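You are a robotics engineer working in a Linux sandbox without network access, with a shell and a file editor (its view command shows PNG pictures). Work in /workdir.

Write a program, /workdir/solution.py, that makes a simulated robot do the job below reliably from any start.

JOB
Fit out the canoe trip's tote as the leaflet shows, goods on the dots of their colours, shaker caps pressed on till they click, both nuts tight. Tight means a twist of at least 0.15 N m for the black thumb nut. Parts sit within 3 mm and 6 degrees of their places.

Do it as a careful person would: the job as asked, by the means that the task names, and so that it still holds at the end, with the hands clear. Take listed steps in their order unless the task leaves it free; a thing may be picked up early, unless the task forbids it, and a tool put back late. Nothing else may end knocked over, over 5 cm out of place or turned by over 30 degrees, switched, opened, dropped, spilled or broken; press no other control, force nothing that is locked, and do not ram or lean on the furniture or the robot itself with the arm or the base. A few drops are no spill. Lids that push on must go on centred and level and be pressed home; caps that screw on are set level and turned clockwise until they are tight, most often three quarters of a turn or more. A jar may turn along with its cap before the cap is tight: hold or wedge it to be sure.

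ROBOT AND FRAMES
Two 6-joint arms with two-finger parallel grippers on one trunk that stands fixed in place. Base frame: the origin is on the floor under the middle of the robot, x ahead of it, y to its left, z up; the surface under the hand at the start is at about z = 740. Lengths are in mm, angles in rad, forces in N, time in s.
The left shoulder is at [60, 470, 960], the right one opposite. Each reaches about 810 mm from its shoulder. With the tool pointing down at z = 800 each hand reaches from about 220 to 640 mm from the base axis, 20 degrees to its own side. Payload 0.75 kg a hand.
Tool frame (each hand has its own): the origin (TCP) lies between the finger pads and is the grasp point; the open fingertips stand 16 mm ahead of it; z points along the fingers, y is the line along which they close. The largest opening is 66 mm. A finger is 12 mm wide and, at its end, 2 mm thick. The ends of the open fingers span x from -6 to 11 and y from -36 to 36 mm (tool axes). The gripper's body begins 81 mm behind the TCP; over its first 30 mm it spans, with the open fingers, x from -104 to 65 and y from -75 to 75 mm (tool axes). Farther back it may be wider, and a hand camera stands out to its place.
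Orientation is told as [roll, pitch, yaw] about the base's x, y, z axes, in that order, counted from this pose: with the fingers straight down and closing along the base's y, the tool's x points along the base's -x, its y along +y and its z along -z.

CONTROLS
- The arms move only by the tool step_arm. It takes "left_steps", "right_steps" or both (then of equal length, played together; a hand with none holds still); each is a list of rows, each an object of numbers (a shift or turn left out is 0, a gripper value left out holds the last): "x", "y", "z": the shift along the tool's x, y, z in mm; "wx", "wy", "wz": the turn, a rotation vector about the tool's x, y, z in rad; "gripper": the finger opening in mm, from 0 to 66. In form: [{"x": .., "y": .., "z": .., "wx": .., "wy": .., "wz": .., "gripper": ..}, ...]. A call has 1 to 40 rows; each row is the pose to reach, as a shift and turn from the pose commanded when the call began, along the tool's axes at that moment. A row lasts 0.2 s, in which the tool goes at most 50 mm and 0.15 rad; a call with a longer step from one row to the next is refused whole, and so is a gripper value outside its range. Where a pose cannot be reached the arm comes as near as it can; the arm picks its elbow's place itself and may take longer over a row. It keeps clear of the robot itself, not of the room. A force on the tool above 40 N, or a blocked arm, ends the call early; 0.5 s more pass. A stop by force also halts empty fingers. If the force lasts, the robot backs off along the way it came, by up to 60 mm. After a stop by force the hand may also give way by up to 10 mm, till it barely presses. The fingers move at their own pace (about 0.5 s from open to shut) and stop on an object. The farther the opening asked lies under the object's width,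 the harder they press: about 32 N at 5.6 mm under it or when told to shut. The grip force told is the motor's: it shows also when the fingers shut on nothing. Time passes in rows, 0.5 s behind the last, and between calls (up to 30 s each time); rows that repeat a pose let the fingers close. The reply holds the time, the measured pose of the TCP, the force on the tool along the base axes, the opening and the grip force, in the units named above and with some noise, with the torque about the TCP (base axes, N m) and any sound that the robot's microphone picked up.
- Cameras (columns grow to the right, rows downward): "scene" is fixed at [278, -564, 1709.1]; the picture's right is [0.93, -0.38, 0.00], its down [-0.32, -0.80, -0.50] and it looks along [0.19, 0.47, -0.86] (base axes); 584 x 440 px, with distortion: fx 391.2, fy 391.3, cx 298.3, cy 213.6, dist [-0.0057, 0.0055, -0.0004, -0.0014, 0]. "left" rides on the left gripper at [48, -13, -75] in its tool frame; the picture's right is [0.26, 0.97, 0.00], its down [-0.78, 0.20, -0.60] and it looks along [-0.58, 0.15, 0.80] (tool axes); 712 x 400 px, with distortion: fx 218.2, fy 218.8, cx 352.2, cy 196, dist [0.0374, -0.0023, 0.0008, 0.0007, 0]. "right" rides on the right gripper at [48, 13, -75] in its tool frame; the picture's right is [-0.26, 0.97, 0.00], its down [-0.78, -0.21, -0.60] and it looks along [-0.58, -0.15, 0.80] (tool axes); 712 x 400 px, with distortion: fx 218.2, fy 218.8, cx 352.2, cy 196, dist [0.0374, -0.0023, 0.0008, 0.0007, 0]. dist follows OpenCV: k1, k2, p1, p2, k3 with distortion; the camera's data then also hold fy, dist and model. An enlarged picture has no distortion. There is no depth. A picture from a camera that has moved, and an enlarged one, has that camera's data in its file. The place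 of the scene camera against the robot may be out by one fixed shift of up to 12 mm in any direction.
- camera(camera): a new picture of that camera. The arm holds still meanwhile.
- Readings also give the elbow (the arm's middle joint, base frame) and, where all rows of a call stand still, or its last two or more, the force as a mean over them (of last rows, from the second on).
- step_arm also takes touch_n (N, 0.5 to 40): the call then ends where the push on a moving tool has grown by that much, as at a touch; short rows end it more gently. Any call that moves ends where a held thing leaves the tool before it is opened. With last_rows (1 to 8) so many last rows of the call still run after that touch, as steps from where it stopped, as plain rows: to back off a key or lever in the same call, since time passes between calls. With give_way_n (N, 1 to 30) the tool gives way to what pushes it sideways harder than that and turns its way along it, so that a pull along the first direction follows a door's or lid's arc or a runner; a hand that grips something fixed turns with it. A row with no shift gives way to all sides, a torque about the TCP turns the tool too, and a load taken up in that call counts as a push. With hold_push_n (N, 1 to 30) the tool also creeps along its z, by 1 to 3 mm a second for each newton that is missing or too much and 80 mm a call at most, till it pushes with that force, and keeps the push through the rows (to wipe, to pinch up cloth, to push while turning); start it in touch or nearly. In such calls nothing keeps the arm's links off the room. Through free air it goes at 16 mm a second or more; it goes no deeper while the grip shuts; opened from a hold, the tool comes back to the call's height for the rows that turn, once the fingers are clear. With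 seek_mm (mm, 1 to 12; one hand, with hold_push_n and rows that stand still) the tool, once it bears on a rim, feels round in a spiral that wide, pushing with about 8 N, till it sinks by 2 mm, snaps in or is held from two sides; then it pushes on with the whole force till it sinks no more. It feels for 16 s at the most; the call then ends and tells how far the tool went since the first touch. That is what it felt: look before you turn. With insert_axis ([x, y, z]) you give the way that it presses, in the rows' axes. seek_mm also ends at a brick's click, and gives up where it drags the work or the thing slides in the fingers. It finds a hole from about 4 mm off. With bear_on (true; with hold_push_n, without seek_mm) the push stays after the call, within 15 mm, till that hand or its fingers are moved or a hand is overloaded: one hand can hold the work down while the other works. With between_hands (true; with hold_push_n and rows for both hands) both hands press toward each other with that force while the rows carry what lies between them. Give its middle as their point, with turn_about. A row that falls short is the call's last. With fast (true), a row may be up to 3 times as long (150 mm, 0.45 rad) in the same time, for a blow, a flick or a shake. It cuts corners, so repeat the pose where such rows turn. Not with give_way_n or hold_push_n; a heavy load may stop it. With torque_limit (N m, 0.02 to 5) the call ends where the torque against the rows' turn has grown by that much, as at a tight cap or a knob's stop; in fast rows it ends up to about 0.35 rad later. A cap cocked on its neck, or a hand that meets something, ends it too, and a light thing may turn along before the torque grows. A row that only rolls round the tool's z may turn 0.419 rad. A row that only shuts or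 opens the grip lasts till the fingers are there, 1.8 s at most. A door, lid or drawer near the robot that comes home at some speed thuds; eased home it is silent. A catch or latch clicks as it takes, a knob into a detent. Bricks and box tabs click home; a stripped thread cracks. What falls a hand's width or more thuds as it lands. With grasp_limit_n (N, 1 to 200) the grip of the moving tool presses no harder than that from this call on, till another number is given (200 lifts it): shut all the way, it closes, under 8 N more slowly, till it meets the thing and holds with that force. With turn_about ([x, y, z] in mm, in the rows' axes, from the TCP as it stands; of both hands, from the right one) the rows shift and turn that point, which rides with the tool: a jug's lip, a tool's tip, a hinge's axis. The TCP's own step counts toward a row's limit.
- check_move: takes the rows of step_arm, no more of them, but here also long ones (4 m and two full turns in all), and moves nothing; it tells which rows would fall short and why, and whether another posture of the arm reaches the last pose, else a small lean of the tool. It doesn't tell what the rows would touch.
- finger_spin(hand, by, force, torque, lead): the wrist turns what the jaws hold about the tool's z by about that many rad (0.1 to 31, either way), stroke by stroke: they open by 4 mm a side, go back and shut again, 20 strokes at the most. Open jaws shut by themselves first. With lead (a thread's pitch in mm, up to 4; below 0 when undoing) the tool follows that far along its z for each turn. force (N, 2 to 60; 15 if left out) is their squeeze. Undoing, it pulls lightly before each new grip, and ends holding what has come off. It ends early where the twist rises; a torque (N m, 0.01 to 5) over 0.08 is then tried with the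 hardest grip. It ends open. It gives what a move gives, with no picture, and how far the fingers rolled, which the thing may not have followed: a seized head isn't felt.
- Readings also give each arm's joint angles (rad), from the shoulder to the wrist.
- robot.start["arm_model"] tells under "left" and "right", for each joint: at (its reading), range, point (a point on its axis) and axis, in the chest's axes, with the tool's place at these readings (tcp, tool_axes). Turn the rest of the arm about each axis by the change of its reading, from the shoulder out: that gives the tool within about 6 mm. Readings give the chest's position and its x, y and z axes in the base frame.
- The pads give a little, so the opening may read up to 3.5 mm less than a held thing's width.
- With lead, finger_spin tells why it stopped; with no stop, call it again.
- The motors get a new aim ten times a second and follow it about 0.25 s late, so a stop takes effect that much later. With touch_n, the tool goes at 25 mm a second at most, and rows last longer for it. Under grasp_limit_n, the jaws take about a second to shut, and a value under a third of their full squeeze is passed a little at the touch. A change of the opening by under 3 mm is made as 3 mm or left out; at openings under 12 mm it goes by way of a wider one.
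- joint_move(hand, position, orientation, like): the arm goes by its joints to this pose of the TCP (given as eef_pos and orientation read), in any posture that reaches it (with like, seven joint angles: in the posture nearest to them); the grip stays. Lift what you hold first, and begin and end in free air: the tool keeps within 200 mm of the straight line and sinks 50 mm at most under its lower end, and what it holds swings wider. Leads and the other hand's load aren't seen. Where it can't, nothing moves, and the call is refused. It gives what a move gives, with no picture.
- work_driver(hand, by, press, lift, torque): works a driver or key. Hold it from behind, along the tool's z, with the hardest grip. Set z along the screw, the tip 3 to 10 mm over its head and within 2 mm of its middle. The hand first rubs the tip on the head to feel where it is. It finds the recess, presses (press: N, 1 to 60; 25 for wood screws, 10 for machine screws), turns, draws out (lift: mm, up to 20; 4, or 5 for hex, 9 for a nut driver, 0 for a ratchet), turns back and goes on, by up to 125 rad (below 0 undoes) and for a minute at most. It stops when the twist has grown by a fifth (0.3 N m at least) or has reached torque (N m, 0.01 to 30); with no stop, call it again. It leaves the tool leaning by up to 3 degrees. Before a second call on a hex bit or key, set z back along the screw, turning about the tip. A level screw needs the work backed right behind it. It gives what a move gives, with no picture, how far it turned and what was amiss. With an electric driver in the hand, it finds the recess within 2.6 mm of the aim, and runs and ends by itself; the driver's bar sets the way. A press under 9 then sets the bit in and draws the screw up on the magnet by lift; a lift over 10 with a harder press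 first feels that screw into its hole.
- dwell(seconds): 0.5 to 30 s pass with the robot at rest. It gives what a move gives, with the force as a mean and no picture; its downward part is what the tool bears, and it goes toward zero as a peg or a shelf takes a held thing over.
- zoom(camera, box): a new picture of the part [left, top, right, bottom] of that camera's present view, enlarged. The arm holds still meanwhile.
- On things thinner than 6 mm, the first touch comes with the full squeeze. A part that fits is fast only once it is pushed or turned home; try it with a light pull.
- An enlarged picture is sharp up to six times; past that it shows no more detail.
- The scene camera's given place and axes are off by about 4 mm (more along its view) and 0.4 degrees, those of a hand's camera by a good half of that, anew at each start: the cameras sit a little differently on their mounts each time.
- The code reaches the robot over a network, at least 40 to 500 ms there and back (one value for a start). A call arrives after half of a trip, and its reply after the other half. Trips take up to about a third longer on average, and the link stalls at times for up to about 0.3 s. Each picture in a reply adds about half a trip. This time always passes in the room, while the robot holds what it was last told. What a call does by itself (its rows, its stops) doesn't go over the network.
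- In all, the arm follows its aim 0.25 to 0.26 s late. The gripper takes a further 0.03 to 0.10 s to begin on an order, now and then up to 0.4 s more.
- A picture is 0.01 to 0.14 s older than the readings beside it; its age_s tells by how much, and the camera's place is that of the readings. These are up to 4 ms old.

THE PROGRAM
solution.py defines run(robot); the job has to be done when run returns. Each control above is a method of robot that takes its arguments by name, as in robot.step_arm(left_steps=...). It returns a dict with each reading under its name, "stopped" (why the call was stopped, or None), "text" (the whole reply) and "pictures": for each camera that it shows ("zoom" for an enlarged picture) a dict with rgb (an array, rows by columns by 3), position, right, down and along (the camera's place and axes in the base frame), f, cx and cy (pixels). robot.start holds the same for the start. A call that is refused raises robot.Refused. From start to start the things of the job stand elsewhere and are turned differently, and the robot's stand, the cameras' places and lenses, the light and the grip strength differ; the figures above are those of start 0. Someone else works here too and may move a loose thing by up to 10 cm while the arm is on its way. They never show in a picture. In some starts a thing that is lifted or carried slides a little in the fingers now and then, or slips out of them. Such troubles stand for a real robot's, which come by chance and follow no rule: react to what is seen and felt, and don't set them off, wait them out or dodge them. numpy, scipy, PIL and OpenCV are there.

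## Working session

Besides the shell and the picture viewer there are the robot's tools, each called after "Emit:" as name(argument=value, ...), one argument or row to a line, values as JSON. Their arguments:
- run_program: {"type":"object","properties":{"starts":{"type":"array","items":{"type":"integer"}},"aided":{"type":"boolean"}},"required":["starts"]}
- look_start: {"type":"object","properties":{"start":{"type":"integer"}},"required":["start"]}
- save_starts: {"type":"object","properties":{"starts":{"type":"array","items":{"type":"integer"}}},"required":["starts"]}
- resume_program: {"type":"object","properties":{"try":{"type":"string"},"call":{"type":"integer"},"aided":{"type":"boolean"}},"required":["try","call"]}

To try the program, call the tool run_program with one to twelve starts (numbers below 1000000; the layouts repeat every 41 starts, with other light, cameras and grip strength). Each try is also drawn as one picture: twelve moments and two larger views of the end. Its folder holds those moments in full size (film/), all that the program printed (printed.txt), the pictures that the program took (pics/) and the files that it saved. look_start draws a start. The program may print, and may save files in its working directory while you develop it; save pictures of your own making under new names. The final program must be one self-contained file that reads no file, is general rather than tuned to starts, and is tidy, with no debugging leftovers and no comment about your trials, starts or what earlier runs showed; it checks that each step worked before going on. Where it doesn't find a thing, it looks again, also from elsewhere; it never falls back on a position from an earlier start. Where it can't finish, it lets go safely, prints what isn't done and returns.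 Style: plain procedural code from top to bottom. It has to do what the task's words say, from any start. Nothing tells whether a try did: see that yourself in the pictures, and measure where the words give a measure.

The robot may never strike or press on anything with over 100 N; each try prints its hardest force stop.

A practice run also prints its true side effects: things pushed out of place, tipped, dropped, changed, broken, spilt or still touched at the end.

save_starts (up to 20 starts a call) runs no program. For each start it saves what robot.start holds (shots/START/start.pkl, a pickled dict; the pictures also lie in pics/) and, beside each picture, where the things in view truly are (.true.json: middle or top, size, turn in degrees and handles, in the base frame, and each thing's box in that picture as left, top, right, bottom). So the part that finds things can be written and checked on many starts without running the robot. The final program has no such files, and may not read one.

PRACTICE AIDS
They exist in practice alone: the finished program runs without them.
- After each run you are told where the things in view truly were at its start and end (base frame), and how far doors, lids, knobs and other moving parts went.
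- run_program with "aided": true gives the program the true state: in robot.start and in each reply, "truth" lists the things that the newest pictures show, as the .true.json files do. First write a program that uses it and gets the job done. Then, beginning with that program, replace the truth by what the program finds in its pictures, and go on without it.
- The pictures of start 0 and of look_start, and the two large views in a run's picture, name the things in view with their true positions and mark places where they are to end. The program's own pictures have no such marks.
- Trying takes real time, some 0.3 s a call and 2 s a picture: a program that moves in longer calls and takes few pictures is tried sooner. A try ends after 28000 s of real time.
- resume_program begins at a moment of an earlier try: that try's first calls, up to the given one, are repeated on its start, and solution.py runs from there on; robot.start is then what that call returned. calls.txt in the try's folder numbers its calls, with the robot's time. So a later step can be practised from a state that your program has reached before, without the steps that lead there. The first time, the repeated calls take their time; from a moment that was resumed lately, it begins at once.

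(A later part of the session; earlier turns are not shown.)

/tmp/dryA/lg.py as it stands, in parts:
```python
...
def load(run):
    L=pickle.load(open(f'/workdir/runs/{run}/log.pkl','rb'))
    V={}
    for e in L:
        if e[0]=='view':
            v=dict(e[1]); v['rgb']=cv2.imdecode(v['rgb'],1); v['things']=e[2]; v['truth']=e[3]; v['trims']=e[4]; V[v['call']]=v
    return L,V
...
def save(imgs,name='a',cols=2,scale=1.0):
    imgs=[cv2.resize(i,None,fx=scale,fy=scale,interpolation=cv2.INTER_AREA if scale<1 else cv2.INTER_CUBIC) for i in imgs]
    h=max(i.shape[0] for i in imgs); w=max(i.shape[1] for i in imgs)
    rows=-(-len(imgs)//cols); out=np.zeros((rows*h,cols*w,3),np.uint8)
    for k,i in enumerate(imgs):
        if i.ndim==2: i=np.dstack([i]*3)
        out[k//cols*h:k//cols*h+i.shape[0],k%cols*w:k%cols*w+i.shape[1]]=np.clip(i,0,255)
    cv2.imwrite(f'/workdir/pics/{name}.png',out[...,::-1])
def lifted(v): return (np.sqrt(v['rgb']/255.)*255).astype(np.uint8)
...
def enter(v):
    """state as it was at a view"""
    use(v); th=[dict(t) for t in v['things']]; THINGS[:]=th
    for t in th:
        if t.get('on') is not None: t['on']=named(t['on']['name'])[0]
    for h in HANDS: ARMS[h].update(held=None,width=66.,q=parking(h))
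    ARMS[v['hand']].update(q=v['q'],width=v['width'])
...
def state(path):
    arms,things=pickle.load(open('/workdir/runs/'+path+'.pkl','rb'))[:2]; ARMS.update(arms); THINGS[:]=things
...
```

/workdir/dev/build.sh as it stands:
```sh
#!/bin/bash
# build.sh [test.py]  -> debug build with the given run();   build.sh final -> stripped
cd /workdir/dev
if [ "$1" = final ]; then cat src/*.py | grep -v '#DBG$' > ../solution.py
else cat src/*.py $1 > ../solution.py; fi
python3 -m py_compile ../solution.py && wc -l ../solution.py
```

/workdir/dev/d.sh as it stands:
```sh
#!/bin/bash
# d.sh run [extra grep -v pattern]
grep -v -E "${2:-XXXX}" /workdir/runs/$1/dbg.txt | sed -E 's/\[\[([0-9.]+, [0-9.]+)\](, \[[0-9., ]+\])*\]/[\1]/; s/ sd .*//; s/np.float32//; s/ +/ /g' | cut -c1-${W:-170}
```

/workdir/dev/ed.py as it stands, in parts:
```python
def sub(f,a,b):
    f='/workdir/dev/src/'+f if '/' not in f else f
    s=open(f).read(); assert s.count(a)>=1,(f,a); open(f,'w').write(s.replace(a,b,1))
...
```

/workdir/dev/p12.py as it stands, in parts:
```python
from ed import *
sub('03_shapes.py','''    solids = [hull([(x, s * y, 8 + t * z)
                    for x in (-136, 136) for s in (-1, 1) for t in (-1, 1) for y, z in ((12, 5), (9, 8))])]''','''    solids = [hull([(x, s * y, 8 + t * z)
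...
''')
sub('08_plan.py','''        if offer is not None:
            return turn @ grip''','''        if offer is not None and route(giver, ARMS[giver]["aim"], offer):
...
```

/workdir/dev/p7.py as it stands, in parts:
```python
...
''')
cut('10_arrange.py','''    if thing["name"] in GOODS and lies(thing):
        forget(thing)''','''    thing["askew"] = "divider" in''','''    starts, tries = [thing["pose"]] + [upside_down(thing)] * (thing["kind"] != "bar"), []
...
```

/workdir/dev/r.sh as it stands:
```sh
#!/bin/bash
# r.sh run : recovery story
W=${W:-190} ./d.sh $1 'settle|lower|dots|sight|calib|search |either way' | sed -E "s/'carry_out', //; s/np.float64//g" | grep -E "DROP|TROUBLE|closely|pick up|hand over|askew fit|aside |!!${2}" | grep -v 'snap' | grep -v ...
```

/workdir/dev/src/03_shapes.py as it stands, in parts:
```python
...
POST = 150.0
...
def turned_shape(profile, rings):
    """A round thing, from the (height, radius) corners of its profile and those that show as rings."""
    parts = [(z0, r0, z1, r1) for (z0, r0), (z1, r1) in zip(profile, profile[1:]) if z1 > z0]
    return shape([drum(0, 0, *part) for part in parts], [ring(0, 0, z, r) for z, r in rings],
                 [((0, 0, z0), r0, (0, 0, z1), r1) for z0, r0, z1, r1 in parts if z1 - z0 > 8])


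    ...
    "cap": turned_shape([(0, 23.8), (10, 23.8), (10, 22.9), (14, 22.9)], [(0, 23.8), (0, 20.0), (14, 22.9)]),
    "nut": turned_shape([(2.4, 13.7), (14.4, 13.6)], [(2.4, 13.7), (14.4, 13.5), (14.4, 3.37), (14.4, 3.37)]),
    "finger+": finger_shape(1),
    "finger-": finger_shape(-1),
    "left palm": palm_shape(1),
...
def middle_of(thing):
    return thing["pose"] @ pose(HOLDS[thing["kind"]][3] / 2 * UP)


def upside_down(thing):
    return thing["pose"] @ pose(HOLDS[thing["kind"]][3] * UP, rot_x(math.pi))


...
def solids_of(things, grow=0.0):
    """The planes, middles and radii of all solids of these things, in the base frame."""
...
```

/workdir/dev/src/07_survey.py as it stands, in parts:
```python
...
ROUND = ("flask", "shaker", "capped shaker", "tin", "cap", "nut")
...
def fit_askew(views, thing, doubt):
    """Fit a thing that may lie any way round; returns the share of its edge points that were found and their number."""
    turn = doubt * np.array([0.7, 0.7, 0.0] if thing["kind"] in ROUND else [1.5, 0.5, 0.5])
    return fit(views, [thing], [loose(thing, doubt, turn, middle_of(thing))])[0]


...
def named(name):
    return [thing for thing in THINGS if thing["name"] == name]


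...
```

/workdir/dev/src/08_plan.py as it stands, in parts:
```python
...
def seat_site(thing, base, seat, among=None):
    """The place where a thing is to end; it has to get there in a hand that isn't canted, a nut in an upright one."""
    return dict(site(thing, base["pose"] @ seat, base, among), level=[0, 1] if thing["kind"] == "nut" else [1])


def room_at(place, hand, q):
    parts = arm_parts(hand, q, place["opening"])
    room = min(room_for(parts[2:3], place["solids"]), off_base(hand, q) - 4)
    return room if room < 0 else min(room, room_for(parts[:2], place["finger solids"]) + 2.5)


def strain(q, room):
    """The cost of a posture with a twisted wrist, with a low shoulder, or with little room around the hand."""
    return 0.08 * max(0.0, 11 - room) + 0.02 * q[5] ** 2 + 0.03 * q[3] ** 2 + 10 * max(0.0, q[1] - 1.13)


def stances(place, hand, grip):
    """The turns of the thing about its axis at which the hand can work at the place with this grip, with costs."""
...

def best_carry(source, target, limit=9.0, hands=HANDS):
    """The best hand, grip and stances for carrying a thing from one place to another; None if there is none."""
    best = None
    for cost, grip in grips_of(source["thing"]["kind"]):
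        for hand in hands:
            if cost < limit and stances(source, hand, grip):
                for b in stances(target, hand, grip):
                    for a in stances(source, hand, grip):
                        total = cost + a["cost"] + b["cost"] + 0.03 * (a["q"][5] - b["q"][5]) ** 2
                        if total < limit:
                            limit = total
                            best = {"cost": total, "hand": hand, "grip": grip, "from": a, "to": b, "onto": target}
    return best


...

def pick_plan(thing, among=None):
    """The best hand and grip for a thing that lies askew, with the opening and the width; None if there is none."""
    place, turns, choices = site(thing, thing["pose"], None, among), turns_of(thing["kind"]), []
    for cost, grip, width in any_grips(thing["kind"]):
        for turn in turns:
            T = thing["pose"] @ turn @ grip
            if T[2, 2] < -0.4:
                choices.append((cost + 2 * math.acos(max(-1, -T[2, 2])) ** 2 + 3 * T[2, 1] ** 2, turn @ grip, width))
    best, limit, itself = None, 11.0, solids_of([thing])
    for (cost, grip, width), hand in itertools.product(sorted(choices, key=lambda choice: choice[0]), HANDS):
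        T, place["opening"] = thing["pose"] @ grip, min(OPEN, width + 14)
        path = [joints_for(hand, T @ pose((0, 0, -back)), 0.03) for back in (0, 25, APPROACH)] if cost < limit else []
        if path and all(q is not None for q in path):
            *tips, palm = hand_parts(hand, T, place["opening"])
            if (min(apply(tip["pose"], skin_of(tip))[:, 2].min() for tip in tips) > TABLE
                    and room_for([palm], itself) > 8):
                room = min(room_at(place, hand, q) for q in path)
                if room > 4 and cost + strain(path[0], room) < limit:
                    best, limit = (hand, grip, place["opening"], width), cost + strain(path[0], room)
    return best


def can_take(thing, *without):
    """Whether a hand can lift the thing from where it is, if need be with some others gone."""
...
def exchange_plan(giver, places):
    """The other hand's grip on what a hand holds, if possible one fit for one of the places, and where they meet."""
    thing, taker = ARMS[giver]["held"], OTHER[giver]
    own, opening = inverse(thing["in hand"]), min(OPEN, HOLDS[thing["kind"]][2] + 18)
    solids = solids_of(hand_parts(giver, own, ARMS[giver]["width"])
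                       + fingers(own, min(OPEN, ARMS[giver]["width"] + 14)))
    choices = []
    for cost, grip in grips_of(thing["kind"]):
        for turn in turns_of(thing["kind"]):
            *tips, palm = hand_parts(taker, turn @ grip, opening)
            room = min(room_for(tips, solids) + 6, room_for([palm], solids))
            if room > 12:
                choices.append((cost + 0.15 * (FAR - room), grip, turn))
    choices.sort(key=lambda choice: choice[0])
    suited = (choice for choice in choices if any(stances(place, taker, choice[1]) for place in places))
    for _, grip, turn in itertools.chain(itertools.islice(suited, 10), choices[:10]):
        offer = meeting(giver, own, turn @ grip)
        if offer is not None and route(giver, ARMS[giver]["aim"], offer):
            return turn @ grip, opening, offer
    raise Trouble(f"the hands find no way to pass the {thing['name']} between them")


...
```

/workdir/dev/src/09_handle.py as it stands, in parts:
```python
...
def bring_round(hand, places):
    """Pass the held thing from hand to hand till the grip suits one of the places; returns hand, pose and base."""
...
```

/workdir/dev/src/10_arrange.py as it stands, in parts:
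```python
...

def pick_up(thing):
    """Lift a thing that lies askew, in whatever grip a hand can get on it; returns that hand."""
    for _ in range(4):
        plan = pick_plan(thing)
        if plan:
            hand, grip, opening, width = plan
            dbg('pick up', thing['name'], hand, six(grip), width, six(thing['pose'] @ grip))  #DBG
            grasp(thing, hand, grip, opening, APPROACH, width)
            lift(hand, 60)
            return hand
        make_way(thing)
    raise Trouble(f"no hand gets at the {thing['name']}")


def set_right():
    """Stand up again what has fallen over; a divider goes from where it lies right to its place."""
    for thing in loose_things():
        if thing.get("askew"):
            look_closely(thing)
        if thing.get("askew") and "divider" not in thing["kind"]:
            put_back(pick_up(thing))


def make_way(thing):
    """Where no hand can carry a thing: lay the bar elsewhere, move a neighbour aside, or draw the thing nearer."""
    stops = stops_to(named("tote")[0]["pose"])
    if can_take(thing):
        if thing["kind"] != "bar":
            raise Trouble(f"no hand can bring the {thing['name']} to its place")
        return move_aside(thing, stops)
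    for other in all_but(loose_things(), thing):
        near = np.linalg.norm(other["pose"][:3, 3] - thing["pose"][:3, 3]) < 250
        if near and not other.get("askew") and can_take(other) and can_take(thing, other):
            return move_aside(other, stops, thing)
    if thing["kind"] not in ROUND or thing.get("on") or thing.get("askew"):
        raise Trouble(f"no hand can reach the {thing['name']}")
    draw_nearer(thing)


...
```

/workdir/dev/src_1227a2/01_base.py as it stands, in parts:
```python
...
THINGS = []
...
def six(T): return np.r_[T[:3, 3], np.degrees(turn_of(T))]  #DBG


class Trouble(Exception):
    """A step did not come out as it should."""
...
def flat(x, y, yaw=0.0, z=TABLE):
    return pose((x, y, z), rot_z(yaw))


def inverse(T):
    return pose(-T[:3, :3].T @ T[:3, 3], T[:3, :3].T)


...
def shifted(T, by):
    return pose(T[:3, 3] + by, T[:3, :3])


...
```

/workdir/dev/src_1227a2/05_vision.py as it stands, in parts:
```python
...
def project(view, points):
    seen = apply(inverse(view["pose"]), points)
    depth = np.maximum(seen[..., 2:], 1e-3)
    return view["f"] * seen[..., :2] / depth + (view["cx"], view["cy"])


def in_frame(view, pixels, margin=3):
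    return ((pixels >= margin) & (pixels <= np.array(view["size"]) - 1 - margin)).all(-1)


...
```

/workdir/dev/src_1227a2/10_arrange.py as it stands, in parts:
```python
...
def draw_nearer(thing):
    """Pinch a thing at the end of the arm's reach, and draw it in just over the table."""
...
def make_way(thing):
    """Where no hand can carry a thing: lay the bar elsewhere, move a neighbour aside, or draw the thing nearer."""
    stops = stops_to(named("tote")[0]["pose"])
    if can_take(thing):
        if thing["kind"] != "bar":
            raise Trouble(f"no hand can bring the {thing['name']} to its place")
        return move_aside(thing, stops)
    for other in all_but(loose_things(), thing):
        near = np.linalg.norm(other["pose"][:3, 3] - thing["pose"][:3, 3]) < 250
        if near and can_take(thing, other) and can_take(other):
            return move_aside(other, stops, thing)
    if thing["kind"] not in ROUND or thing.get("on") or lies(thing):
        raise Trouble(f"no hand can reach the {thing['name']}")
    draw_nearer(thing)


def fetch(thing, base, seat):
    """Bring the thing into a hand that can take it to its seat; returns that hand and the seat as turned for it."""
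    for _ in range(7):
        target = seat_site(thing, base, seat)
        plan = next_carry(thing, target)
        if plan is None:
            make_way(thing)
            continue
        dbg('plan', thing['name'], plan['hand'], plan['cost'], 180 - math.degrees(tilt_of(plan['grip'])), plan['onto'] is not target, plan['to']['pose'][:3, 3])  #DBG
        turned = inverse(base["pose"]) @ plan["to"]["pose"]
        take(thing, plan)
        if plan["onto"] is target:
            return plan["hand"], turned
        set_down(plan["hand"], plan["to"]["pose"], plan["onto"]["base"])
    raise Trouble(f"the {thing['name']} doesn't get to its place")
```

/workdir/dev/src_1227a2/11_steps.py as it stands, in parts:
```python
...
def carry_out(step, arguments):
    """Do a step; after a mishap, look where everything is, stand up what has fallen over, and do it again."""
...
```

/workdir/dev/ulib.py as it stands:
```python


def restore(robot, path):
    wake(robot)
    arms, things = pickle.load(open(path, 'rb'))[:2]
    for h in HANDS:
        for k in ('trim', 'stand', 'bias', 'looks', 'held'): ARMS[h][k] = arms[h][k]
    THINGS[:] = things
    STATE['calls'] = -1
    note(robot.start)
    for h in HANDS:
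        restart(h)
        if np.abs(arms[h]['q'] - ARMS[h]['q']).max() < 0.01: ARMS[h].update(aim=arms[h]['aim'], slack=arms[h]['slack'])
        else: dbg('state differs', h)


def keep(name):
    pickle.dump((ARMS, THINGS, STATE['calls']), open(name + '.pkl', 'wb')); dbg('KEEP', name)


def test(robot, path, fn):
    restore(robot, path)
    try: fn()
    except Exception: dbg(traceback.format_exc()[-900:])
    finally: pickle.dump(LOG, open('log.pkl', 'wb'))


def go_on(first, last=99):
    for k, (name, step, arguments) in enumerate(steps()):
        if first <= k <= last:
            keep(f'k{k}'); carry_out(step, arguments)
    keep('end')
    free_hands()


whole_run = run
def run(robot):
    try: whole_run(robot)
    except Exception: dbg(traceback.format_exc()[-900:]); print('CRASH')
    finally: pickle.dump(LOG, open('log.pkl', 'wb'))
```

```bash
cd /workdir/dev; ./build.sh ulib.py; for r in 057_start174 057_start180; do grep -n -E "closely nut|DROP" /workdir/runs/$r/dbg.txt | cut -c1-150 | head; done; cat > q56.py <<'E'
from lg import *
ims=[]
for run in ('057_start174','057_start180','057_start171','057_start172','057_start173','057_start175','057_start177'):
    L,V=load(run)
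    for c,v in V.items():
        nuts=[t for t in v['things'] if t['kind']=='nut' and t.get('askew')]
        for t in nuts:
            d=np.linalg.norm(v['pose'][:3,3]-t['pose'][:3,3])
            if d<330 and in_frame(v,project(v,t['pose'][:3,3][None]),10).all() and v['f']>500:
                p=project(v,middle_of(t)[:3,3][None])[0].astype(int)
                r=int(30*v['f']/d)
                im=lifted(v)[max(0,p[1]-r):p[1]+r,max(0,p[0]-r):p[0]+r]
                im=cv2.resize(im,(240,240),interpolation=cv2.INTER_CUBIC)
                cv2.putText(im,run[-3:]+' '+str(c),(5,15),0,0.5,(255,255,0),1)
                ims.append(im); print(run,c,d,v['f'],six(t['pose']))
save(ims[:15],cols=5)
E
python3 q56.py | head -30
```

```text
2830 ../solution.py
63:[99 222s] DROP bar [298.53, 61.17, 951.76, -0.11, -0.2, -82.42]
198:[409 900s] DROP short divider [323.82, 136.23, 941.81, 0.96, -0.12, 0.36]
380:[772 1740s] DROP pepper shaker [360.28, 36.98, 824.35, -0.4, -0.78, -39.05]
467:[975 2163s] DROP cap [356.0, 41.38, 900.47, 0.52, 0.26, -30.14]
540:[1119 2470s] DROP nut [343.31, 168.82, 941.69, 0.2, 0.67, -64.16]
544:[1168 2550s]     closely nut 0.6399999856948853 113 [481.34, 171.26, 737.36, -0.17, 1.21, -64.16]
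545:[1168 2550s]     closely nut 0.7599999904632568 82 [481.83, 170.81, 752.31, -152.32, 95.47, 2.48]
574:[1237 2711s] DROP nut [328.79, 326.83, 925.62, 1.08, 0.19, 66.27]
578:[1288 2796s]     closely nut 0.75 155 [329.02, 326.16, 739.14, -1.08, -0.4, 66.27]
579:[1288 2796s]     closely nut 0.699999988079071 119 [329.03, 326.05, 754.34, 150.59, 98.3, -0.27]
137:[258 492s] DROP short divider [422.58, 312.41, 947.1, 0.19, 0.12, -0.08]
389:[812 1527s] DROP salt shaker [363.63, -22.83, 822.39, 0.23, -0.78, 40.32]
416:[899 1669s] DROP cap [499.92, -415.83, 868.28, -0.07, -0.36, 9.98]
517:[1083 2062s] DROP nut [401.98, 292.44, 929.54, -0.32, -0.94, 60.14]
521:[1134 2129s]     closely nut 0.7400000095367432 115 [428.51, 138.48, 737.81, 0.82, 0.37, 60.14]
522:[1134 2129s]     closely nut 0.8100000023841858 78 [429.32, 137.87, 751.48, -154.92, -89.7, 0.65]
057_start174 1168 267.78254056612144 796.0 [ 4.80999970e+02  1.71186663e+02  7.39936135e+02  1.53581206e-10
 -4.01559696e-10 -6.41593207e+01]
057_start174 1288 271.75067733379024 792.1 [ 3.28060019e+02  3.26115518e+02  7.40024922e+02 -2.45960485e-10
 -2.72030693e-10  6.62710746e+01]
057_start180 1134 265.9276235292565 795.7 [ 4.28284924e+02  1.37948773e+02  7.39909975e+02  1.46976165e-10
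 -1.47946422e-10  6.01444437e+01]
```

View /workdir/pics/a.png

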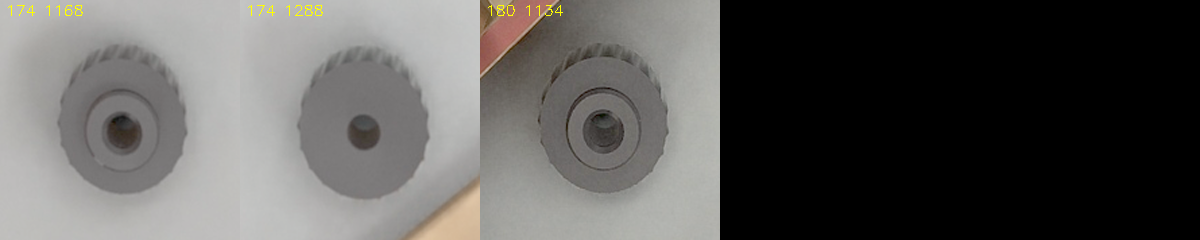

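```bash
cd /workdir/dev; cat > p13.py <<'E'
from ed import *
sub('03_shapes.py','''    "nut": turned_shape([(2.4, 13.7), (14.4, 13.6)], [(2.4, 13.7), (14.4, 13.5), (14.4, 3.37), (14.4, 3.37)]),
''','''    "nut": turned_shape([(2.4, 13.7), (14.4, 13.6)],
                        [(0, 3.7), (0, 7.8), (2.4, 13.7), (14.4, 13.5), (14.4, 3.37), (14.4, 3.37)]),
''')
E
python3 p13.py; ./build.sh ulib.py; cat > q57.py <<'E'
from lg import *
for run,c in (('057_start174',1168),('057_start174',1288),('057_start180',1134)):
    L,V=load(run); v=V[c]; enter(v)
    t=[t for t in THINGS if t['kind']=='nut' and t.get('askew')][0]
    for t['pose'] in [t['pose'],upside_down(t)]:
        s,n=fit_askew([v],t,2.0); print(run,c,round(float(s),2),n,round((s-.3)*n),np.round(six(t['pose']),1))
E
python3 q57.py | head; cat src/05_vision.py | sed -n 95,233p
```

```text
2831 ../solution.py
057_start174 1168 0.62 122 39 [ 4.813e+02  1.713e+02  7.375e+02 -1.000e-01  1.100e+00 -6.420e+01]
057_start174 1168 0.67 138 51 [482.  171.2 752.7 151.  -94.6  -3.1]
057_start174 1288 0.74 144 64 [ 3.289e+02  3.261e+02  7.394e+02 -1.400e+00  1.000e-01  6.630e+01]
057_start174 1288 0.47 175 30 [328.6 326.3 755.2 149.6  97.7   0.9]
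057_start180 1134 0.77 112 52 [4.285e+02 1.385e+02 7.377e+02 7.000e-01 3.000e-01 6.010e+01]
057_start180 1134 0.76 137 64 [ 429.1  138.4  752.8 -155.3  -90.     2.7]
    steps = np.arange(-2 * reach - 2, 2 * reach + 3) / 2 * coarse
    across = pixels[:, None] + steps[:, None] * normals[:, None]
    along = np.column_stack([-normals[:, 1], normals[:, 0]])[:, None]
    colours = sum(sampled(toned(view, coarse), across + k * coarse * along) for k in (-1.5, 0.0, 1.5)) / 3
    contrast = np.linalg.norm(colours[:, 4:] - colours[:, :-4], axis=2)
    return np.where(in_frame(view, across[:, 2:-2], 1), contrast, 0)


def edge_rates(view, points, normals):
    """How far each edge moves across itself in the picture for a shift of its point, in pixels per mm."""
    seen = apply(inverse(view["pose"]), points)
    rates = np.column_stack([normals, -(normals * seen[:, :2]).sum(1) / seen[:, 2]]) * view["f"] / seen[:, 2:]
    return rates @ view["pose"][:3, :3].T


def loose(item, shift, turn=0.0, about=None):
    """A thing or view whose pose a fit may change, by about that many mm and degrees along the axes of about."""
    sigma = np.concatenate([np.broadcast_to(shift, 3), np.radians(np.broadcast_to(turn, 3))])
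    return {"item": item, "first": item["pose"], "about": twisted(twist_of(item["pose"] if about is None else about)),
            "sigma": np.maximum(sigma, (1e-3, 1e-3, 1e-3, 1e-6, 1e-6, 1e-6))}


def gather(views, things, free, reach, doubt):
    """Edge profiles of the things in the views, with how each answers to the free poses (in sigmas).

    The profiles are made coarse enough for doubt sigmas to move an edge by no more than a few steps.
    """
    profiles, slopes, owners = [], [], []
    others = THINGS + all_but(things, *THINGS)
    for view in views:
        for index, thing in enumerate(things):
            points, pixels, normals = outline(view, thing, others)
            if not len(points):
                continue
            rates = edge_rates(view, points, normals)
            slope = np.zeros((len(points), 6 * len(free)))
            for k, entry in enumerate(free):
                item = entry["item"]
                way = 1 if item is thing or item is thing.get("on") else -1 if item is view else 0
                if way:
                    local = rates @ entry["about"][:3, :3]
                    arms = apply(inverse(entry["about"]), points)
                    slope[:, 6 * k:6 * k + 6] = way * np.hstack([local, np.cross(arms, local)]) * entry["sigma"]
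            coarse = int(np.clip(round(doubt * np.median(np.linalg.norm(slope, axis=1)) / 5), 1, 5))
            profiles.append(edge_profiles(view, pixels, normals, reach, coarse))
            slopes.append(slope / coarse)
            owners.append(np.full(len(points), index))
    if not profiles:
        return np.zeros((0, 4 * reach + 1)), np.zeros((0, 6 * len(free))), np.zeros(0, int)
    return np.vstack(profiles), np.vstack(slopes), np.concatenate(owners)


def edge_peaks(profiles):
    """Where each profile has its peaks, as a strength from 0 to 1, and the peaks' places to a part of a step."""
    left, middle, right = profiles[:, :-2], profiles[:, 1:-1], profiles[:, 2:]
    peak = (middle > left) & (middle >= right) & (middle > 3.0)
    fine = np.where(peak, 0.5 * (left - right) / np.minimum(left - 2 * middle + right, -1e-6), 0)
    places = (np.arange(middle.shape[1]) - middle.shape[1] // 2 + fine) / 2
    return np.where(peak, middle ** 2 / (middle ** 2 + 10.0 ** 2), 0), places


def best_guess(strength, slopes, state, rng):
    """Search all free poses at once for the shift that puts most edges on peaks."""
    pick = rng.permutation(len(slopes))[:500]
    strength, slopes = strength[pick].astype(np.float32), slopes[pick]
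    worth = max(10.0, len(pick) / 6)
    rows, middle = np.arange(len(pick)), strength.shape[1] // 2
    guesses, spread = np.zeros((1, len(state))), 1.0
    for blur, count, keep in ((6.0, 3000, 30), (4.0, 1500, 15), (2.5, 900, 6), (2.0, 500, 1)):
        table = cv2.sepFilter2D(strength, -1, np.exp(-0.5 * (np.arange(-18, 19) / blur) ** 2), np.ones(1),
                                borderType=cv2.BORDER_CONSTANT)
        table = np.minimum(table, 1.0)
        table[:, [0, -1]] = table.mean()
        scale = np.minimum(spread, blur / (1e-6 + np.sqrt((slopes ** 2).mean(0)))) if spread < 1 else 1.0
        trials = np.vstack([guesses, guesses[rng.integers(len(guesses), size=count)]
                            + scale * rng.normal(size=(count, len(state)))])
        places = np.clip(np.rint(2 * trials @ slopes.T).astype(int) + middle, 0, 2 * middle)
        score = table[rows, places].mean(1) * worth - 0.5 * ((trials + state) ** 2).sum(1) / 2
        guesses, spread = trials[np.argsort(-score)[:keep]], spread * 0.4
    return guesses[0]


def fit(views, things, free, reach=12):
    """Change the free poses so that the things' edges lie on those in the pictures.

    Returns for each thing the share of its visible edge points that found an edge and their number, and leaves
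    in each free entry how sure its pose now is (spread, in mm and rad) and what the pictures told of it (weight).
    """
    rng = np.random.default_rng(1)
    state = np.zeros(6 * len(free))
    for width, doubt in ((reach, 1.0), (4, 0.5), (2, 0.2), (1, 0.0)):
        first = doubt == 1.0
        profiles, slopes, owners = gather(views, things, free, reach if first else 2 * width + 1, doubt)
        if len(profiles) < 6:
            for entry in free:
                entry.update(spread=entry["sigma"], weight=np.zeros((6, 6)))
            return [(0.0, 0)] * len(things)
        strength, places = edge_peaks(profiles)
        change = best_guess(strength, slopes, state, rng) if first else np.zeros(len(state))
        for _ in range(4):
            off = places - (slopes @ change)[:, None]
            merit = strength / (1 + (off / (2.0 if first else max(0.7, 0.6 * width))) ** 2) ** 2
            best = np.arange(len(merit)), merit.argmax(1)
            weights = merit[best]
            told = slopes.T @ (slopes * weights[:, None])
            change = np.linalg.solve(told + np.eye(len(state)), slopes.T @ (weights * places[best]) - state)
        state += change
        for k, entry in enumerate(free):
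            move = entry["about"] @ twisted(state[6 * k:6 * k + 6] * entry["sigma"]) @ inverse(entry["about"])
            put(entry["item"], move @ entry["first"])
    spread = np.sqrt(np.diag(np.linalg.inv(told + np.eye(len(state)))))
    for k, entry in enumerate(free):
        part = slice(6 * k, 6 * k + 6)
        entry.update(spread=spread[part] * entry["sigma"],
                     weight=told[part, part] / np.outer(entry["sigma"], entry["sigma"]))
    found = np.where(np.abs(off[best]) < 1.3, strength[best], 0)
    return [(found[owners == i].mean() if (owners == i).any() else 0.0, int((owners == i).sum()))
            for i in range(len(things))]


def overall(shares):
    """The share of all the edge points of several things that found an edge."""
    shares = np.reshape(shares, (-1, 2))
    return shares[:, 0] @ shares[:, 1] / (shares[:, 1].sum() + 5)


def plan_view(view, z, corner, size, cell):
    """The picture laid onto the level plane at height z, and where in it that plane is in sight of the camera."""
    x, y = np.meshgrid(corner[0] + cell * np.arange(size[0]), corner[1] + cell * np.arange(size[1]))
    pixels = project(view, np.dstack([x, y, 0 * x + z]))
    if "clear" not in view:
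        u, v = np.meshgrid(np.arange(0, view["size"][0] + 4, 4.0), np.arange(0, view["size"][1] + 4, 4.0))
        rays = np.column_stack([(u.ravel() - view["cx"]) / view["f"], (v.ravel() - view["cy"]) / view["f"],
                                np.ones(u.size)])
        view["clear"] = (~covered(view, apply(view["pose"], 130 * rays))).reshape(u.shape).astype(np.float32)
    seen = (sampled(view["clear"], pixels / 4, 0) > 0.99) & in_frame(view, pixels, 1)
    return sampled(toned(view), pixels), seen
```

```bash
cd /workdir/dev; N=60 ./r.sh 057_start179 | cut -c1-170; for r in 176 180; do grep -n -B6 "bar isn't where" /workdir/runs/057_start$r/dbg.txt | head -12 | cut -c1-200; done
```

```text
[94 145s] aside bar left 0.25 [27.54, 0.0, 19.29, -0.0, -174.0, -0.0] [261.39, 148.4, 740.0, -0.0, -0.0, -90.51]
[119 226s] DROP long divider [428.57, 263.36, 824.15, 0.73, 0.07, 179.33]
[121 228s] TROUBLE harness drop ['put_long_divider', 'slot_in', 'travel', 'follow']
[170 322s] closely long divider 0.8999999761581421 478 [427.0, 264.88, 748.8, -0.48, 0.13, -0.57]
[170 322s] closely long divider 0.7599999904632568 453 [427.04, 265.46, 808.9, 179.49, -0.85, -0.13]
[170 322s] pick up long divider left [22.54, 0.0, 51.79, -0.0, -174.0, -0.0] 5.0 [449.66, 265.09, 800.53, -0.9, -173.86, 0.68]
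[172 326s] askew fit [0.8, 0.76, 0.7] [0.98, 4.08, 2.92, 4.06, 0.65, 0.02]
[179 335s] hand over left long divider [24.03, 0.21, 52.84, 0.02, -174.2, -0.22] [-52.43, 0.0, 49.81, 0.0, 132.0, 0.0] [0.59, 0.44, 1.26, 0.43, 1.04, 1.45]
[183 346s] askew fit [0.82, 0.78, 0.72] [0.46, -0.09, -1.32, -0.35, -0.58, 0.08]
[193 362s] hand over right long divider [-52.02, -0.1, 51.41, 0.12, 131.71, 0.07] [34.5, 0.0, 52.0, 0.0, 180.0, 0.0] [1.01, 0.63, 0.89, -0.35, 1.09, -0.12]
[198 368s] askew fit [0.73, 0.69, 0.61] [-0.5, 0.0, 0.69, 0.44, 1.15, -0.23]
[207 383s] hand over left long divider [35.97, -0.07, 49.73, -0.03, -179.61, 0.11] [-54.44, 0.0, 47.58, 164.44, -0.0, 73.21] [0.96, 0.65, 0.9, -0.21, 0.99, 2.7]
[212 393s] askew fit [0.73, 0.7, 0.42] [0.02, 0.39, 0.8, 0.11, -0.73, -0.17]
[222 411s] TROUBLE no grip on the long divider suits its place ['put_long_divider', 'slot_in', 'fetch', 'bring_round']
[223 411s] hand over right long divider [-53.61, 0.01, 47.81, 163.72, 0.15, 74.08] [35.54, 0.0, 51.79, -0.0, -174.0, -0.0] [0.66, 0.22, 1.42, 0.19, 0.98, 1.88]
[228 419s] askew fit [0.73, 0.7, 0.61] [-1.33, -0.98, 8.9, 0.23, 1.64, 0.01]
[597 1089s] TROUBLE the cinnamon shaker isn't where it was ['put_good', 'fetch', 'take', 'grasp', 'look_before_grasp', 'fit_standing']
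[882 1622s] DROP bar [315.19, 94.54, 918.03, -0.01, 0.37, -91.2]
[884 1625s] TROUBLE harness drop ['put_bar', 'slot_in', 'travel', 'follow']
[932 1692s] closely bar 0.6600000262260437 499 [313.97, 96.98, 741.38, -1.18, -0.91, -91.68]
[932 1692s] TROUBLE no hand can reach the bar ['put_bar', 'slot_in', 'fetch', 'make_way']
[976 1749s] TROUBLE no hand can reach the bar ['put_bar', 'slot_in', 'fetch', 'make_way']
[1018 1807s] TROUBLE no hand can reach the bar ['put_bar', 'slot_in', 'fetch', 'make_way']
[1060 1864s] TROUBLE no hand can reach the bar ['put_bar', 'slot_in', 'fetch', 'make_way']
[1102 1922s] TROUBLE no hand can reach the bar ['put_bar', 'slot_in', 'fetch', 'make_way']
53-[90 134s]     search nut 0.0 [0.6899999976158142, 0.6700000166893005]
54-[90 134s]     search shaker 0.0 [0.49000000953674316]
55-[90 134s] KEEP k0
56-[90 134s] work place 124 2.3 [375.63, 50.0] -90.0 False
57-[90 134s] aside bar left 0.01 [1.5, 0.0, 19.5, 0.0, 180.0, 0.0] [456.28, 524.9, 740.0, 0.0, 0.0, -0.08]
58-[92 168s]     fit bar 0.09 231 moved [4.11, -2.71, 0.14, 0.0, -0.09, 0.26]
59:[92 168s] TROUBLE the bar isn't where it was ['carry_out', 'arrange', 'move_aside', 'take', 'grasp', 'look_before_grasp', 'fit_standing']
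55-[88 137s]     search cap 0.0 [0.77, 0.75, 0.74, 0.73]
56-[88 137s]     search nut 0.0 [0.6800000071525574, 0.6000000238418579]
57-[88 137s] KEEP k0
58-[88 137s] work place 187 2.51 [330.86, 70.0] 90.0 False
59-[88 137s] aside bar left 0.01 [1.5, 0.0, 19.5, 0.0, 180.0, 0.0] [412.04, 522.66, 740.0, 0.0, 0.0, -0.14]
60-[90 172s]     fit bar 0.01 312 moved [0.04, 0.51, 0.0, -0.0, -0.0, 0.06]
61:[90 172s] TROUBLE the bar isn't where it was ['carry_out', 'arrange', 'move_aside', 'take', 'grasp', 'look_before_grasp', 'fit_standing']
```

```bash
cd /workdir/dev; cat > p14.py <<'E'
from ed import *
sub('08_plan.py','''def best_carry(source, target''','''def suits(places, hand, grip):
    """Whether the hand can work at one of the places with this grip, even if the grip comes out a little off."""
    return any(all(stances(place, hand, shifted(grip, (x, 0, -2))) for x in (-2, 2)) for place in places)


def best_carry(source, target''')
sub('08_plan.py','''def pick_plan(thing, among=None):
    """The best hand and grip for a thing that lies askew, with the opening and the width; None if there is none."""
''','''def pick_plan(thing, among=None, places=()):
    """The best hand and grip for a thing that lies askew, with the opening and the width; None if there is none.

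    A grip that also suits one of the places is preferred.
    """
''')
sub('08_plan.py','''    best, limit, itself = None, 11.0, solids_of([thing])''','''    best, limit, itself = None, 14.0, solids_of([thing])''')
sub('08_plan.py','''                room = min(room_at(place, hand, q) for q in path)
                if room > 4 and cost + strain(path[0], room) < limit:
                    best, limit = (hand, grip, place["opening"], width), cost + strain(path[0], room)
''','''                room = min(room_at(place, hand, q) for q in path)
                cost += strain(path[0], room)
                if room > 4 and cost < limit:
                    cost += 0 if not places or suits(places, hand, grip) else 3
                    if cost < limit:
                        best, limit = (hand, grip, place["opening"], width), cost
''')
sub('08_plan.py','''    suited = (choice for choice in choices if any(stances(place, taker, choice[1]) for place in places))''',
'''    suited = (choice for choice in choices if suits(places, taker, choice[1]))''')
sub('10_arrange.py','''def pick_up(thing):
    """Lift a thing that lies askew, in whatever grip a hand can get on it; returns that hand."""
    for _ in range(4):
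        plan = pick_plan(thing)
''','''def pick_up(thing, places=()):
    """Lift a thing that lies askew, in whatever grip a hand can get on it; returns that hand."""
    for _ in range(4):
        plan = pick_plan(thing, None, places)
''')
sub('10_arrange.py','''    if thing["kind"] not in ROUND or thing.get("on") or thing.get("askew"):
        raise Trouble(f"no hand can reach the {thing['name']}")
    draw_nearer(thing)
''','''    if thing.get("on") or thing.get("askew"):
        raise Trouble(f"no hand can reach the {thing['name']}")
    if thing["kind"] in ROUND:
        return draw_nearer(thing)
    thing["askew"] = True
''')
sub('10_arrange.py','''    """Where no hand can carry a thing: lay the bar elsewhere, move a neighbour aside, or draw the thing nearer."""
''','''    """Where no hand can carry a thing: lay the bar elsewhere, move a neighbour aside, or draw the thing nearer.

    A wooden thing that is still hemmed in counts as askew from then on, so that any grip will do.
    """
''')
sub('10_arrange.py','''    if thing.get("askew"):
        hand, P, _ = bring_round(pick_up(thing), [seat_site(thing, base, seat)])
        return hand, inverse(base["pose"]) @ P
    for _ in range(7):
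        target = seat_site(thing, base, seat)
''','''    for _ in range(7):
        target = seat_site(thing, base, seat)
        if thing.get("askew"):
            hand, P, _ = bring_round(pick_up(thing, [target]), [seat_site(thing, base, seat)])
            return hand, inverse(base["pose"]) @ P
''')
E
python3 p14.py; ./build.sh ulib.py; grep -n "^def shifted" -A4 src/01_base.py; ls /workdir/runs/057_start179/*.pkl | xargs -n1 basename | tr '\n' ' '; cat q46.py | head -40
```

```text
2847 ../solution.py
82:def shifted(T, by):
83-    return pose(T[:3, 3] + by, T[:3, :3])
84-
85-
86-def turn_of(T):
k0.pkl k1.pkl k10.pkl k11.pkl k12.pkl k13.pkl k14.pkl k15.pkl k16.pkl k17.pkl k18.pkl k2.pkl k3.pkl k4.pkl k5.pkl k6.pkl k7.pkl k8.pkl k9.pkl log.pkl trouble1017.pkl trouble1059.pkl trouble1101.pkl trouble120.pkl trouble221.pkl trouble596.pkl trouble883.pkl trouble931.pkl trouble975.pkl from dry3 import *
import dry3
S.look_closely=lambda t:None
for seed in range(int(sys.argv[1]),int(sys.argv[2])):
    r=np.random.default_rng(seed); what=sys.argv[3]
    k={'good':6,'cap':6,'long':1,'short':3,'bar':6}[what]
    state(sorted(glob.glob(f'/workdir/runs/0[34][39]_start{seed%20}/k{k}.pkl'))[-1][14:-4])
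    t={'good':lambda:named(['salt shaker','match tin','oil flask'][seed%3])[0],'cap':lambda:named('cap')[0],'long':lambda:named('long divider')[0],'bar':lambda:named('bar')[0],
       'short':lambda:[d for d in named('short divider') if d['on']['kind']=='rack'][0]}[what]()
    t['home']=(t['pose'],t.get('on')); t['on']=None; t['askew']=True; P0=t['pose']
    while True:
        if what=='good': t['pose']=on_its_side(t['kind'],flat(r.uniform(230,650),r.uniform(-500,100),r.uniform(-3.14,3.14)))
        elif what=='cap': t['pose']=flat(*(P0[:2,3]+r.normal(size=2)*40),0); t['pose']=upside_down(t)
        elif what=='bar': t['pose']=flat(*(P0[:2,3]+r.normal(size=2)*40),yaw_of(P0)+r.normal()*0.4,TABLE+13)@pose(axes=rot_x(np.pi/2))@pose((0,0,-8))
        else: t['pose']=flat(*(P0[:2,3]+r.normal(size=2)*90),yaw_of(P0)+r.normal()*0.5+np.pi*r.integers(2),TABLE+2.5)@pose(axes=rot_x(np.pi/2))@pose((0,0,-30))
        if on_table([middle_of(t)[:3,3]],10,600) and gap(apply(t['pose'],skin_of(t)),solids_of(all_but(THINGS,t,*named('table'))))>3: break
    p=middle_of(t)[:2,3].round(); d=t['pose'][:2,2].round(1); log=[]
    S.dbg=lambda *a: log.append((a[2],round(a[4]),round(180-math.degrees(tilt_of(twisted(np.r_[0,0,0,np.radians(a[5][3:])])))))) if a[0]=='pick up' else log.append('H') if a[0]=='hand over' else log.append(a[0]) if a[0] in('aside','TROUBLE') else 0; t0=time.time()
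    g=round(gap(apply(t['pose'],skin_of(t)),solids_of(all_but(THINGS,t,*named('table')))))
    try:
        set_right()
        if what=='long': put_long_divider()
        if what=='short': put_short_divider(1)
        res='ok' if not t['askew'] and tilt_of(t['pose'])<0.01 else 'STILL'
    except Trouble as e: res=str(e)+str([f.name for f in traceback.extract_tb(e.__traceback__)][-4:])
    print(what,seed,p,d,g,res,log,'%.0fs'%(time.time()-t0),flush=True)
```

```bash
cd /workdir/dev; python3 - <<'E'
from ed import *
sub('10_arrange.py','''bring_round(pick_up(thing, [target]), [seat_site(thing, base, seat)])''','''bring_round(pick_up(thing, [target]), [target])''')
E
cat u53.py ulib.py u62.py; ./build.sh ulib.py; cat > q58.py <<'E'
from lg import *
import time
state('057_start179/trouble931')
t=named('bar')[0]; print(six(t['pose']),t.get('askew'))
t['askew']=True; t0=time.time()
tg=seat_site(t,named('tote')[0],flat(0,0,z=POST))
p=pick_plan(t,None,[tg]); print(p and (p[0],np.round(six(p[1])),p[2:]),time.time()-t0)
E
python3 q58.py
```

```text
def go():
    first = [True]
    def step():
        if first: first.clear(); raise Trouble('test')
    carry_out(step, ())
    go_on(7, 7)
def run(robot): test(robot, '/workdir/runs/049_start53/trouble49.pkl', go)


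def restore(robot, path):
    wake(robot)
    arms, things = pickle.load(open(path, 'rb'))[:2]
    for h in HANDS:
        for k in ('trim', 'stand', 'bias', 'looks', 'held'): ARMS[h][k] = arms[h][k]
    THINGS[:] = things
    STATE['calls'] = -1
    note(robot.start)
    for h in HANDS:
        restart(h)
        if np.abs(arms[h]['q'] - ARMS[h]['q']).max() < 0.01: ARMS[h].update(aim=arms[h]['aim'], slack=arms[h]['slack'])
        else: dbg('state differs', h)


def keep(name):
    pickle.dump((ARMS, THINGS, STATE['calls']), open(name + '.pkl', 'wb')); dbg('KEEP', name)


def test(robot, path, fn):
    restore(robot, path)
    try: fn()
    except Exception: dbg(traceback.format_exc()[-900:])
    finally: pickle.dump(LOG, open('log.pkl', 'wb'))


def go_on(first, last=99):
    for k, (name, step, arguments) in enumerate(steps()):
        if first <= k <= last:
            keep(f'k{k}'); carry_out(step, arguments)
    keep('end')
    free_hands()


whole_run = run
def run(robot):
    try: whole_run(robot)
    except Exception: dbg(traceback.format_exc()[-900:]); print('CRASH')
    finally: pickle.dump(LOG, open('log.pkl', 'wb'))


plain_follow = follow
def follow(hand, legs):
    held, rng = ARMS[hand]['held'], STATE.setdefault('rng', np.random.default_rng(int(abs(STATE['robot'].start['left_eef_pos'][0]) * 10 + abs(STATE['robot'].start['right_eef_pos'][1]) * 1000)))
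    if held is None or held['kind'] not in HOLDS or held.get('dropped') or rng.random() > CHANCE.get(held['kind'], 0.1):
        return plain_follow(hand, legs)
    rows = [q for path in legs for q in paced(hand, path, 25.0) + [path[-1]]]
    play_rows(hand, rows[:1 + rng.integers(len(rows))])
    set_fingers(hand, min(OPEN, ARMS[hand]['width'] + 8))
    held['dropped'] = True
    dbg('DROP', held['name'], six(held['pose']))
    ARMS[hand]['held'] = None
    lift(hand, 25)
    set_fingers(hand, 0)
    held['askew'] = True
    raise Trouble('harness drop')
CHANCE = {'long divider': 0.4, 'short divider': 0.2, 'bar': 0.3, 'nut': 0.15, 'cap': 0.12, 'flask': 0.07, 'shaker': 0.07, 'tin': 0.07}
2847 ../solution.py
[313.96624936  96.98348374 741.37929768  -1.17974406  -0.91064757
 -91.68149521] False
('left', array([-114.,    0.,   20.,    0.,  168.,    0.]), (38.0, 24.0)) 3.879194736480713
```

```bash
cd /workdir/dev; ls /workdir/runs/057_start174/trouble*.pkl /workdir/runs/057_start180/trouble*.pkl | xargs -n1 basename | tr '\n' ' '; cat > mk63.sh <<'E'
#!/bin/bash
# mk63.sh run troubleN first last
cat > /workdir/dev/u63.py <<F

def go():
    first = [True]
    def step():
        if first: first.clear(); raise Trouble('test')
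    carry_out(step, ())
    go_on($3, $4)
def run(robot): test(robot, '/workdir/runs/$1/trouble$2.pkl', go)
F
/workdir/dev/build.sh "ulib.py u63.py"
E
chmod +x mk63.sh; ./mk63.sh 057_start179 931 18 18
```

```text
trouble100.pkl trouble1120.pkl trouble1238.pkl trouble1488.pkl trouble158.pkl trouble1712.pkl trouble1928.pkl trouble2144.pkl trouble2364.pkl trouble2583.pkl trouble410.pkl trouble773.pkl trouble976.pkl trouble1084.pkl trouble1470.pkl trouble1685.pkl trouble1905.pkl trouble2119.pkl trouble2332.pkl trouble2550.pkl trouble259.pkl trouble529.pkl trouble813.pkl trouble89.pkl trouble900.pkl 2855 ../solution.py
```

Emit:
resume_program(
  try="057_start179",
  call=932,
)

```text
start 179: the program ran to its end; ended at 1875 s after 82 calls; force stops 0; side effects: none; picture: runs/058_start179/film.png
truly, at the start (base frame, mm): plywood tote middle [401.0, 50.0, 828.0], turned -91.0 degrees; long divider middle [420.0, 270.0, 778.0], turned 0.0 degrees; short divider middle [420.0, 310.0, 778.0], turned 0.0 degrees; short divider middle [420.0, 350.0, 778.0], turned 0.0 degrees; short divider middle [420.0, 390.0, 778.0], turned 0.0 degrees; salt shaker middle [383.0, -222.0, 782.0], turned -180.0 degrees; pepper shaker middle [555.0, -1.0, 782.0], turned 124.0 degrees; cinnamon shaker middle [636.0, -448.0, 782.0], turned -158.0 degrees; chili shaker middle [357.0, -298.0, 782.0], turned -142.0 degrees; oil flask middle [619.0, -254.0, 797.0], turned 154.0 degrees; syrup flask middle [628.0, -132.0, 797.0], turned -61.0 degrees; soap flask middle [542.0, -363.0, 797.0], turned -85.0 degrees; match tin middle [544.0, -287.0, 787.0], turned -98.0 degrees; carrying bar middle [280.0, 84.0, 748.0], turned -93.0 degrees; shaker cap middle [443.0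, -478.0, 747.0], turned 133.0 degrees; shaker cap middle [524.0, -192.0, 747.0], turned -156.0 degrees
truly, at the end (base frame, mm): plywood tote middle [401.0, 49.0, 828.0], turned -91.0 degrees; long divider middle [401.0, 49.0, 779.0], turned 89.0 degrees; short divider middle [400.0, -16.0, 779.0], turned -1.0 degrees; short divider middle [401.0, 49.0, 779.0], turned -1.0 degrees; short divider middle [403.0, 115.0, 779.0], turned -1.0 degrees; salt shaker middle [369.0, 148.0, 791.0], turned 179.0 degrees; pepper shaker middle [369.0, 82.0, 791.0], turned 113.0 degrees; cinnamon shaker middle [367.0, 17.0, 791.0], turned -102.0 degrees; chili shaker middle [368.0, -48.0, 791.0], turned -163.0 degrees; oil flask middle [436.0, 147.0, 806.0], turned -97.0 degrees; syrup flask middle [435.0, 83.0, 806.0], turned -33.0 degrees; soap flask middle [434.0, 16.0, 806.0], turned -56.0 degrees; match tin middle [433.0, -50.0, 796.0], turned -49.0 degrees; carrying bar middle [402.0, 49.0, 898.0], turned -91.0 degrees; shaker cap middle [369.0, 148.0, 831.0], turned -99.0 degrees; shaker cap middle [369.0, 82.0, 831.0], turned -127.0 degrees
Mishap: test.
```

```bash
cd /workdir/dev; ./mk63.sh 057_start174 1120 19 22
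```

```text
2855 ../solution.py
```

Emit:
resume_program(
  try="057_start174",
  call=1121,
)

```text
start 174: the program ran to its end; ended at 3298 s after 370 calls; force stops 0; side effects: none; picture: runs/059_start174/film.png
truly, at the start (base frame, mm): plywood tote middle [407.0, 44.0, 828.0], turned 93.0 degrees; long divider middle [420.0, 270.0, 778.0], turned 0.0 degrees; short divider middle [420.0, 310.0, 778.0], turned 0.0 degrees; short divider middle [420.0, 350.0, 778.0], turned 0.0 degrees; short divider middle [420.0, 390.0, 778.0], turned 0.0 degrees; salt shaker middle [468.0, -201.0, 782.0], turned -69.0 degrees; pepper shaker middle [547.0, 131.0, 782.0], turned -178.0 degrees; cinnamon shaker middle [332.0, -448.0, 782.0], turned 145.0 degrees; chili shaker middle [255.0, -427.0, 782.0], turned 101.0 degrees; oil flask middle [267.0, -327.0, 797.0], turned -137.0 degrees; syrup flask middle [556.0, -126.0, 797.0], turned -16.0 degrees; soap flask middle [546.0, -438.0, 797.0], turned 75.0 degrees; match tin middle [478.0, -360.0, 787.0], turned 129.0 degrees; carrying bar middle [269.0, 37.0, 748.0], turned -89.0 degrees; shaker cap middle [357.0, -162.0, 747.0], turned -109.0 degrees; shaker cap middle [265.0, -202.0, 747.0], turned -174.0 degrees
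truly, at the end (base frame, mm): plywood tote middle [323.0, 72.0, 828.0], turned 90.0 degrees; long divider middle [323.0, 72.0, 779.0], turned -90.0 degrees; short divider middle [323.0, 6.0, 779.0], turned 0.0 degrees; short divider middle [323.0, 72.0, 779.0], turned 0.0 degrees; short divider middle [323.0, 138.0, 779.0], turned -179.0 degrees; salt shaker middle [357.0, -26.0, 791.0], turned -49.0 degrees; pepper shaker middle [356.0, 39.0, 791.0], turned 163.0 degrees; cinnamon shaker middle [355.0, 105.0, 791.0], turned 148.0 degrees; oil flask middle [290.0, -27.0, 806.0], turned -97.0 degrees; syrup flask middle [289.0, 39.0, 806.0], turned 15.0 degrees; soap flask middle [291.0, 105.0, 806.0], turned 145.0 degrees; match tin middle [290.0, 170.0, 796.0], turned -131.0 degrees; carrying bar middle [323.0, 71.0, 898.0], turned -90.0 degrees; shaker cap middle [356.0, 39.0, 831.0], turned -100.0 degrees; shaker cap middle [355.0, 105.0, 831.0], turned 169.0 degrees; shaker cap middle [355.0, 171.0, 831.0], turned 160.0 degrees
Mishap: test.
```

```bash
cd /workdir/dev; N=30 ./r.sh 059_start174 '|started|nut height|twists' | cut -c1-150; cp -r src src_1227d; ./build.sh ulib.py
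```

```text
[0 2473s] TROUBLE test ['step']
[47 2550s] closely nut 0.6000000238418579 129 [481.41, 171.3, 737.27, 0.44, -0.43, -64.16]
[47 2550s] closely nut 0.6399999856948853 134 [481.89, 170.85, 751.58, 152.11, -95.34, -3.37]
[47 2550s] pick up nut left [1.3, -0.75, -6.6, 0.0, -0.0, 150.0] 27.3 [483.36, 169.92, 758.11, -52.22, -169.97, -0.19]
[49 2553s] askew fit [0.46, 0.43, 0.37] [-0.81, -0.09, -1.41, -1.55, 1.81, 0.0]
[58 2570s] hand over left nut [0.89, -0.19, -4.5, -1.13, -0.14, 149.72] [-0.52, -0.91, 20.95, -153.13, -88.41, -8.03] [0.47, 0.56, 1.61, 1.89, 1.72, 1
[63 2590s] askew fit [0.61, 0.57, 0.5] [-0.45, -0.82, -0.65, -0.82, -0.95, -0.0]
[129 2748s] started 0.42 5.68
[154 2808s] started 1.51 4.99
[163 2828s] nut height 0.74 [-0.03, 0.01, 5.69]
[175 2857s] nut height 0.77 [-0.09, 0.11, 5.31]
[187 2887s] nut height 0.75 [-0.17, 0.29, 4.61]
[201 2919s] nut height 0.77 [-0.23, 0.43, 3.9]
[213 2947s] nut height 0.75 [-0.25, 0.55, 3.64]
[225 2976s] nut height 0.75 [-0.25, 0.67, 2.57]
[236 3004s] nut height 0.76 [-0.2, 0.81, 1.74]
[250 3036s] twists [0.13, 0.17, 0.18, 0.21, 0.19, 0.19, 0.23, 0.22, 0.29] 0.07
[255 3044s] nut height 0.69 [-0.07, 0.52, 1.53]
[260 3055s] twists [0.35] 0.07
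[263 3058s] nut height 0.76 [-0.1, 0.75, 1.12]
[270 3075s] nut height 0.81 [-0.57, 0.11, 6.67]
[281 3100s] nut height 0.78 [-0.39, 0.18, 6.18]
[293 3127s] nut height 0.77 [-0.16, 0.23, 5.48]
[305 3156s] nut height 0.8 [0.14, 0.29, 4.3]
[316 3181s] nut height 0.77 [0.32, 0.26, 3.67]
[328 3209s] nut height 0.79 [0.43, 0.18, 3.01]
[341 3239s] nut height 0.82 [0.47, 0.08, 2.55]
[350 3261s] twists [0.08, 0.15, 0.15, 0.28] 0.07
[355 3268s] nut height 0.8 [0.56, 0.14, 1.95]
[365 3288s] twists [0.21, 0.22, 0.26, 0.26, 0.29] 0.07
2847 ../solution.py
```

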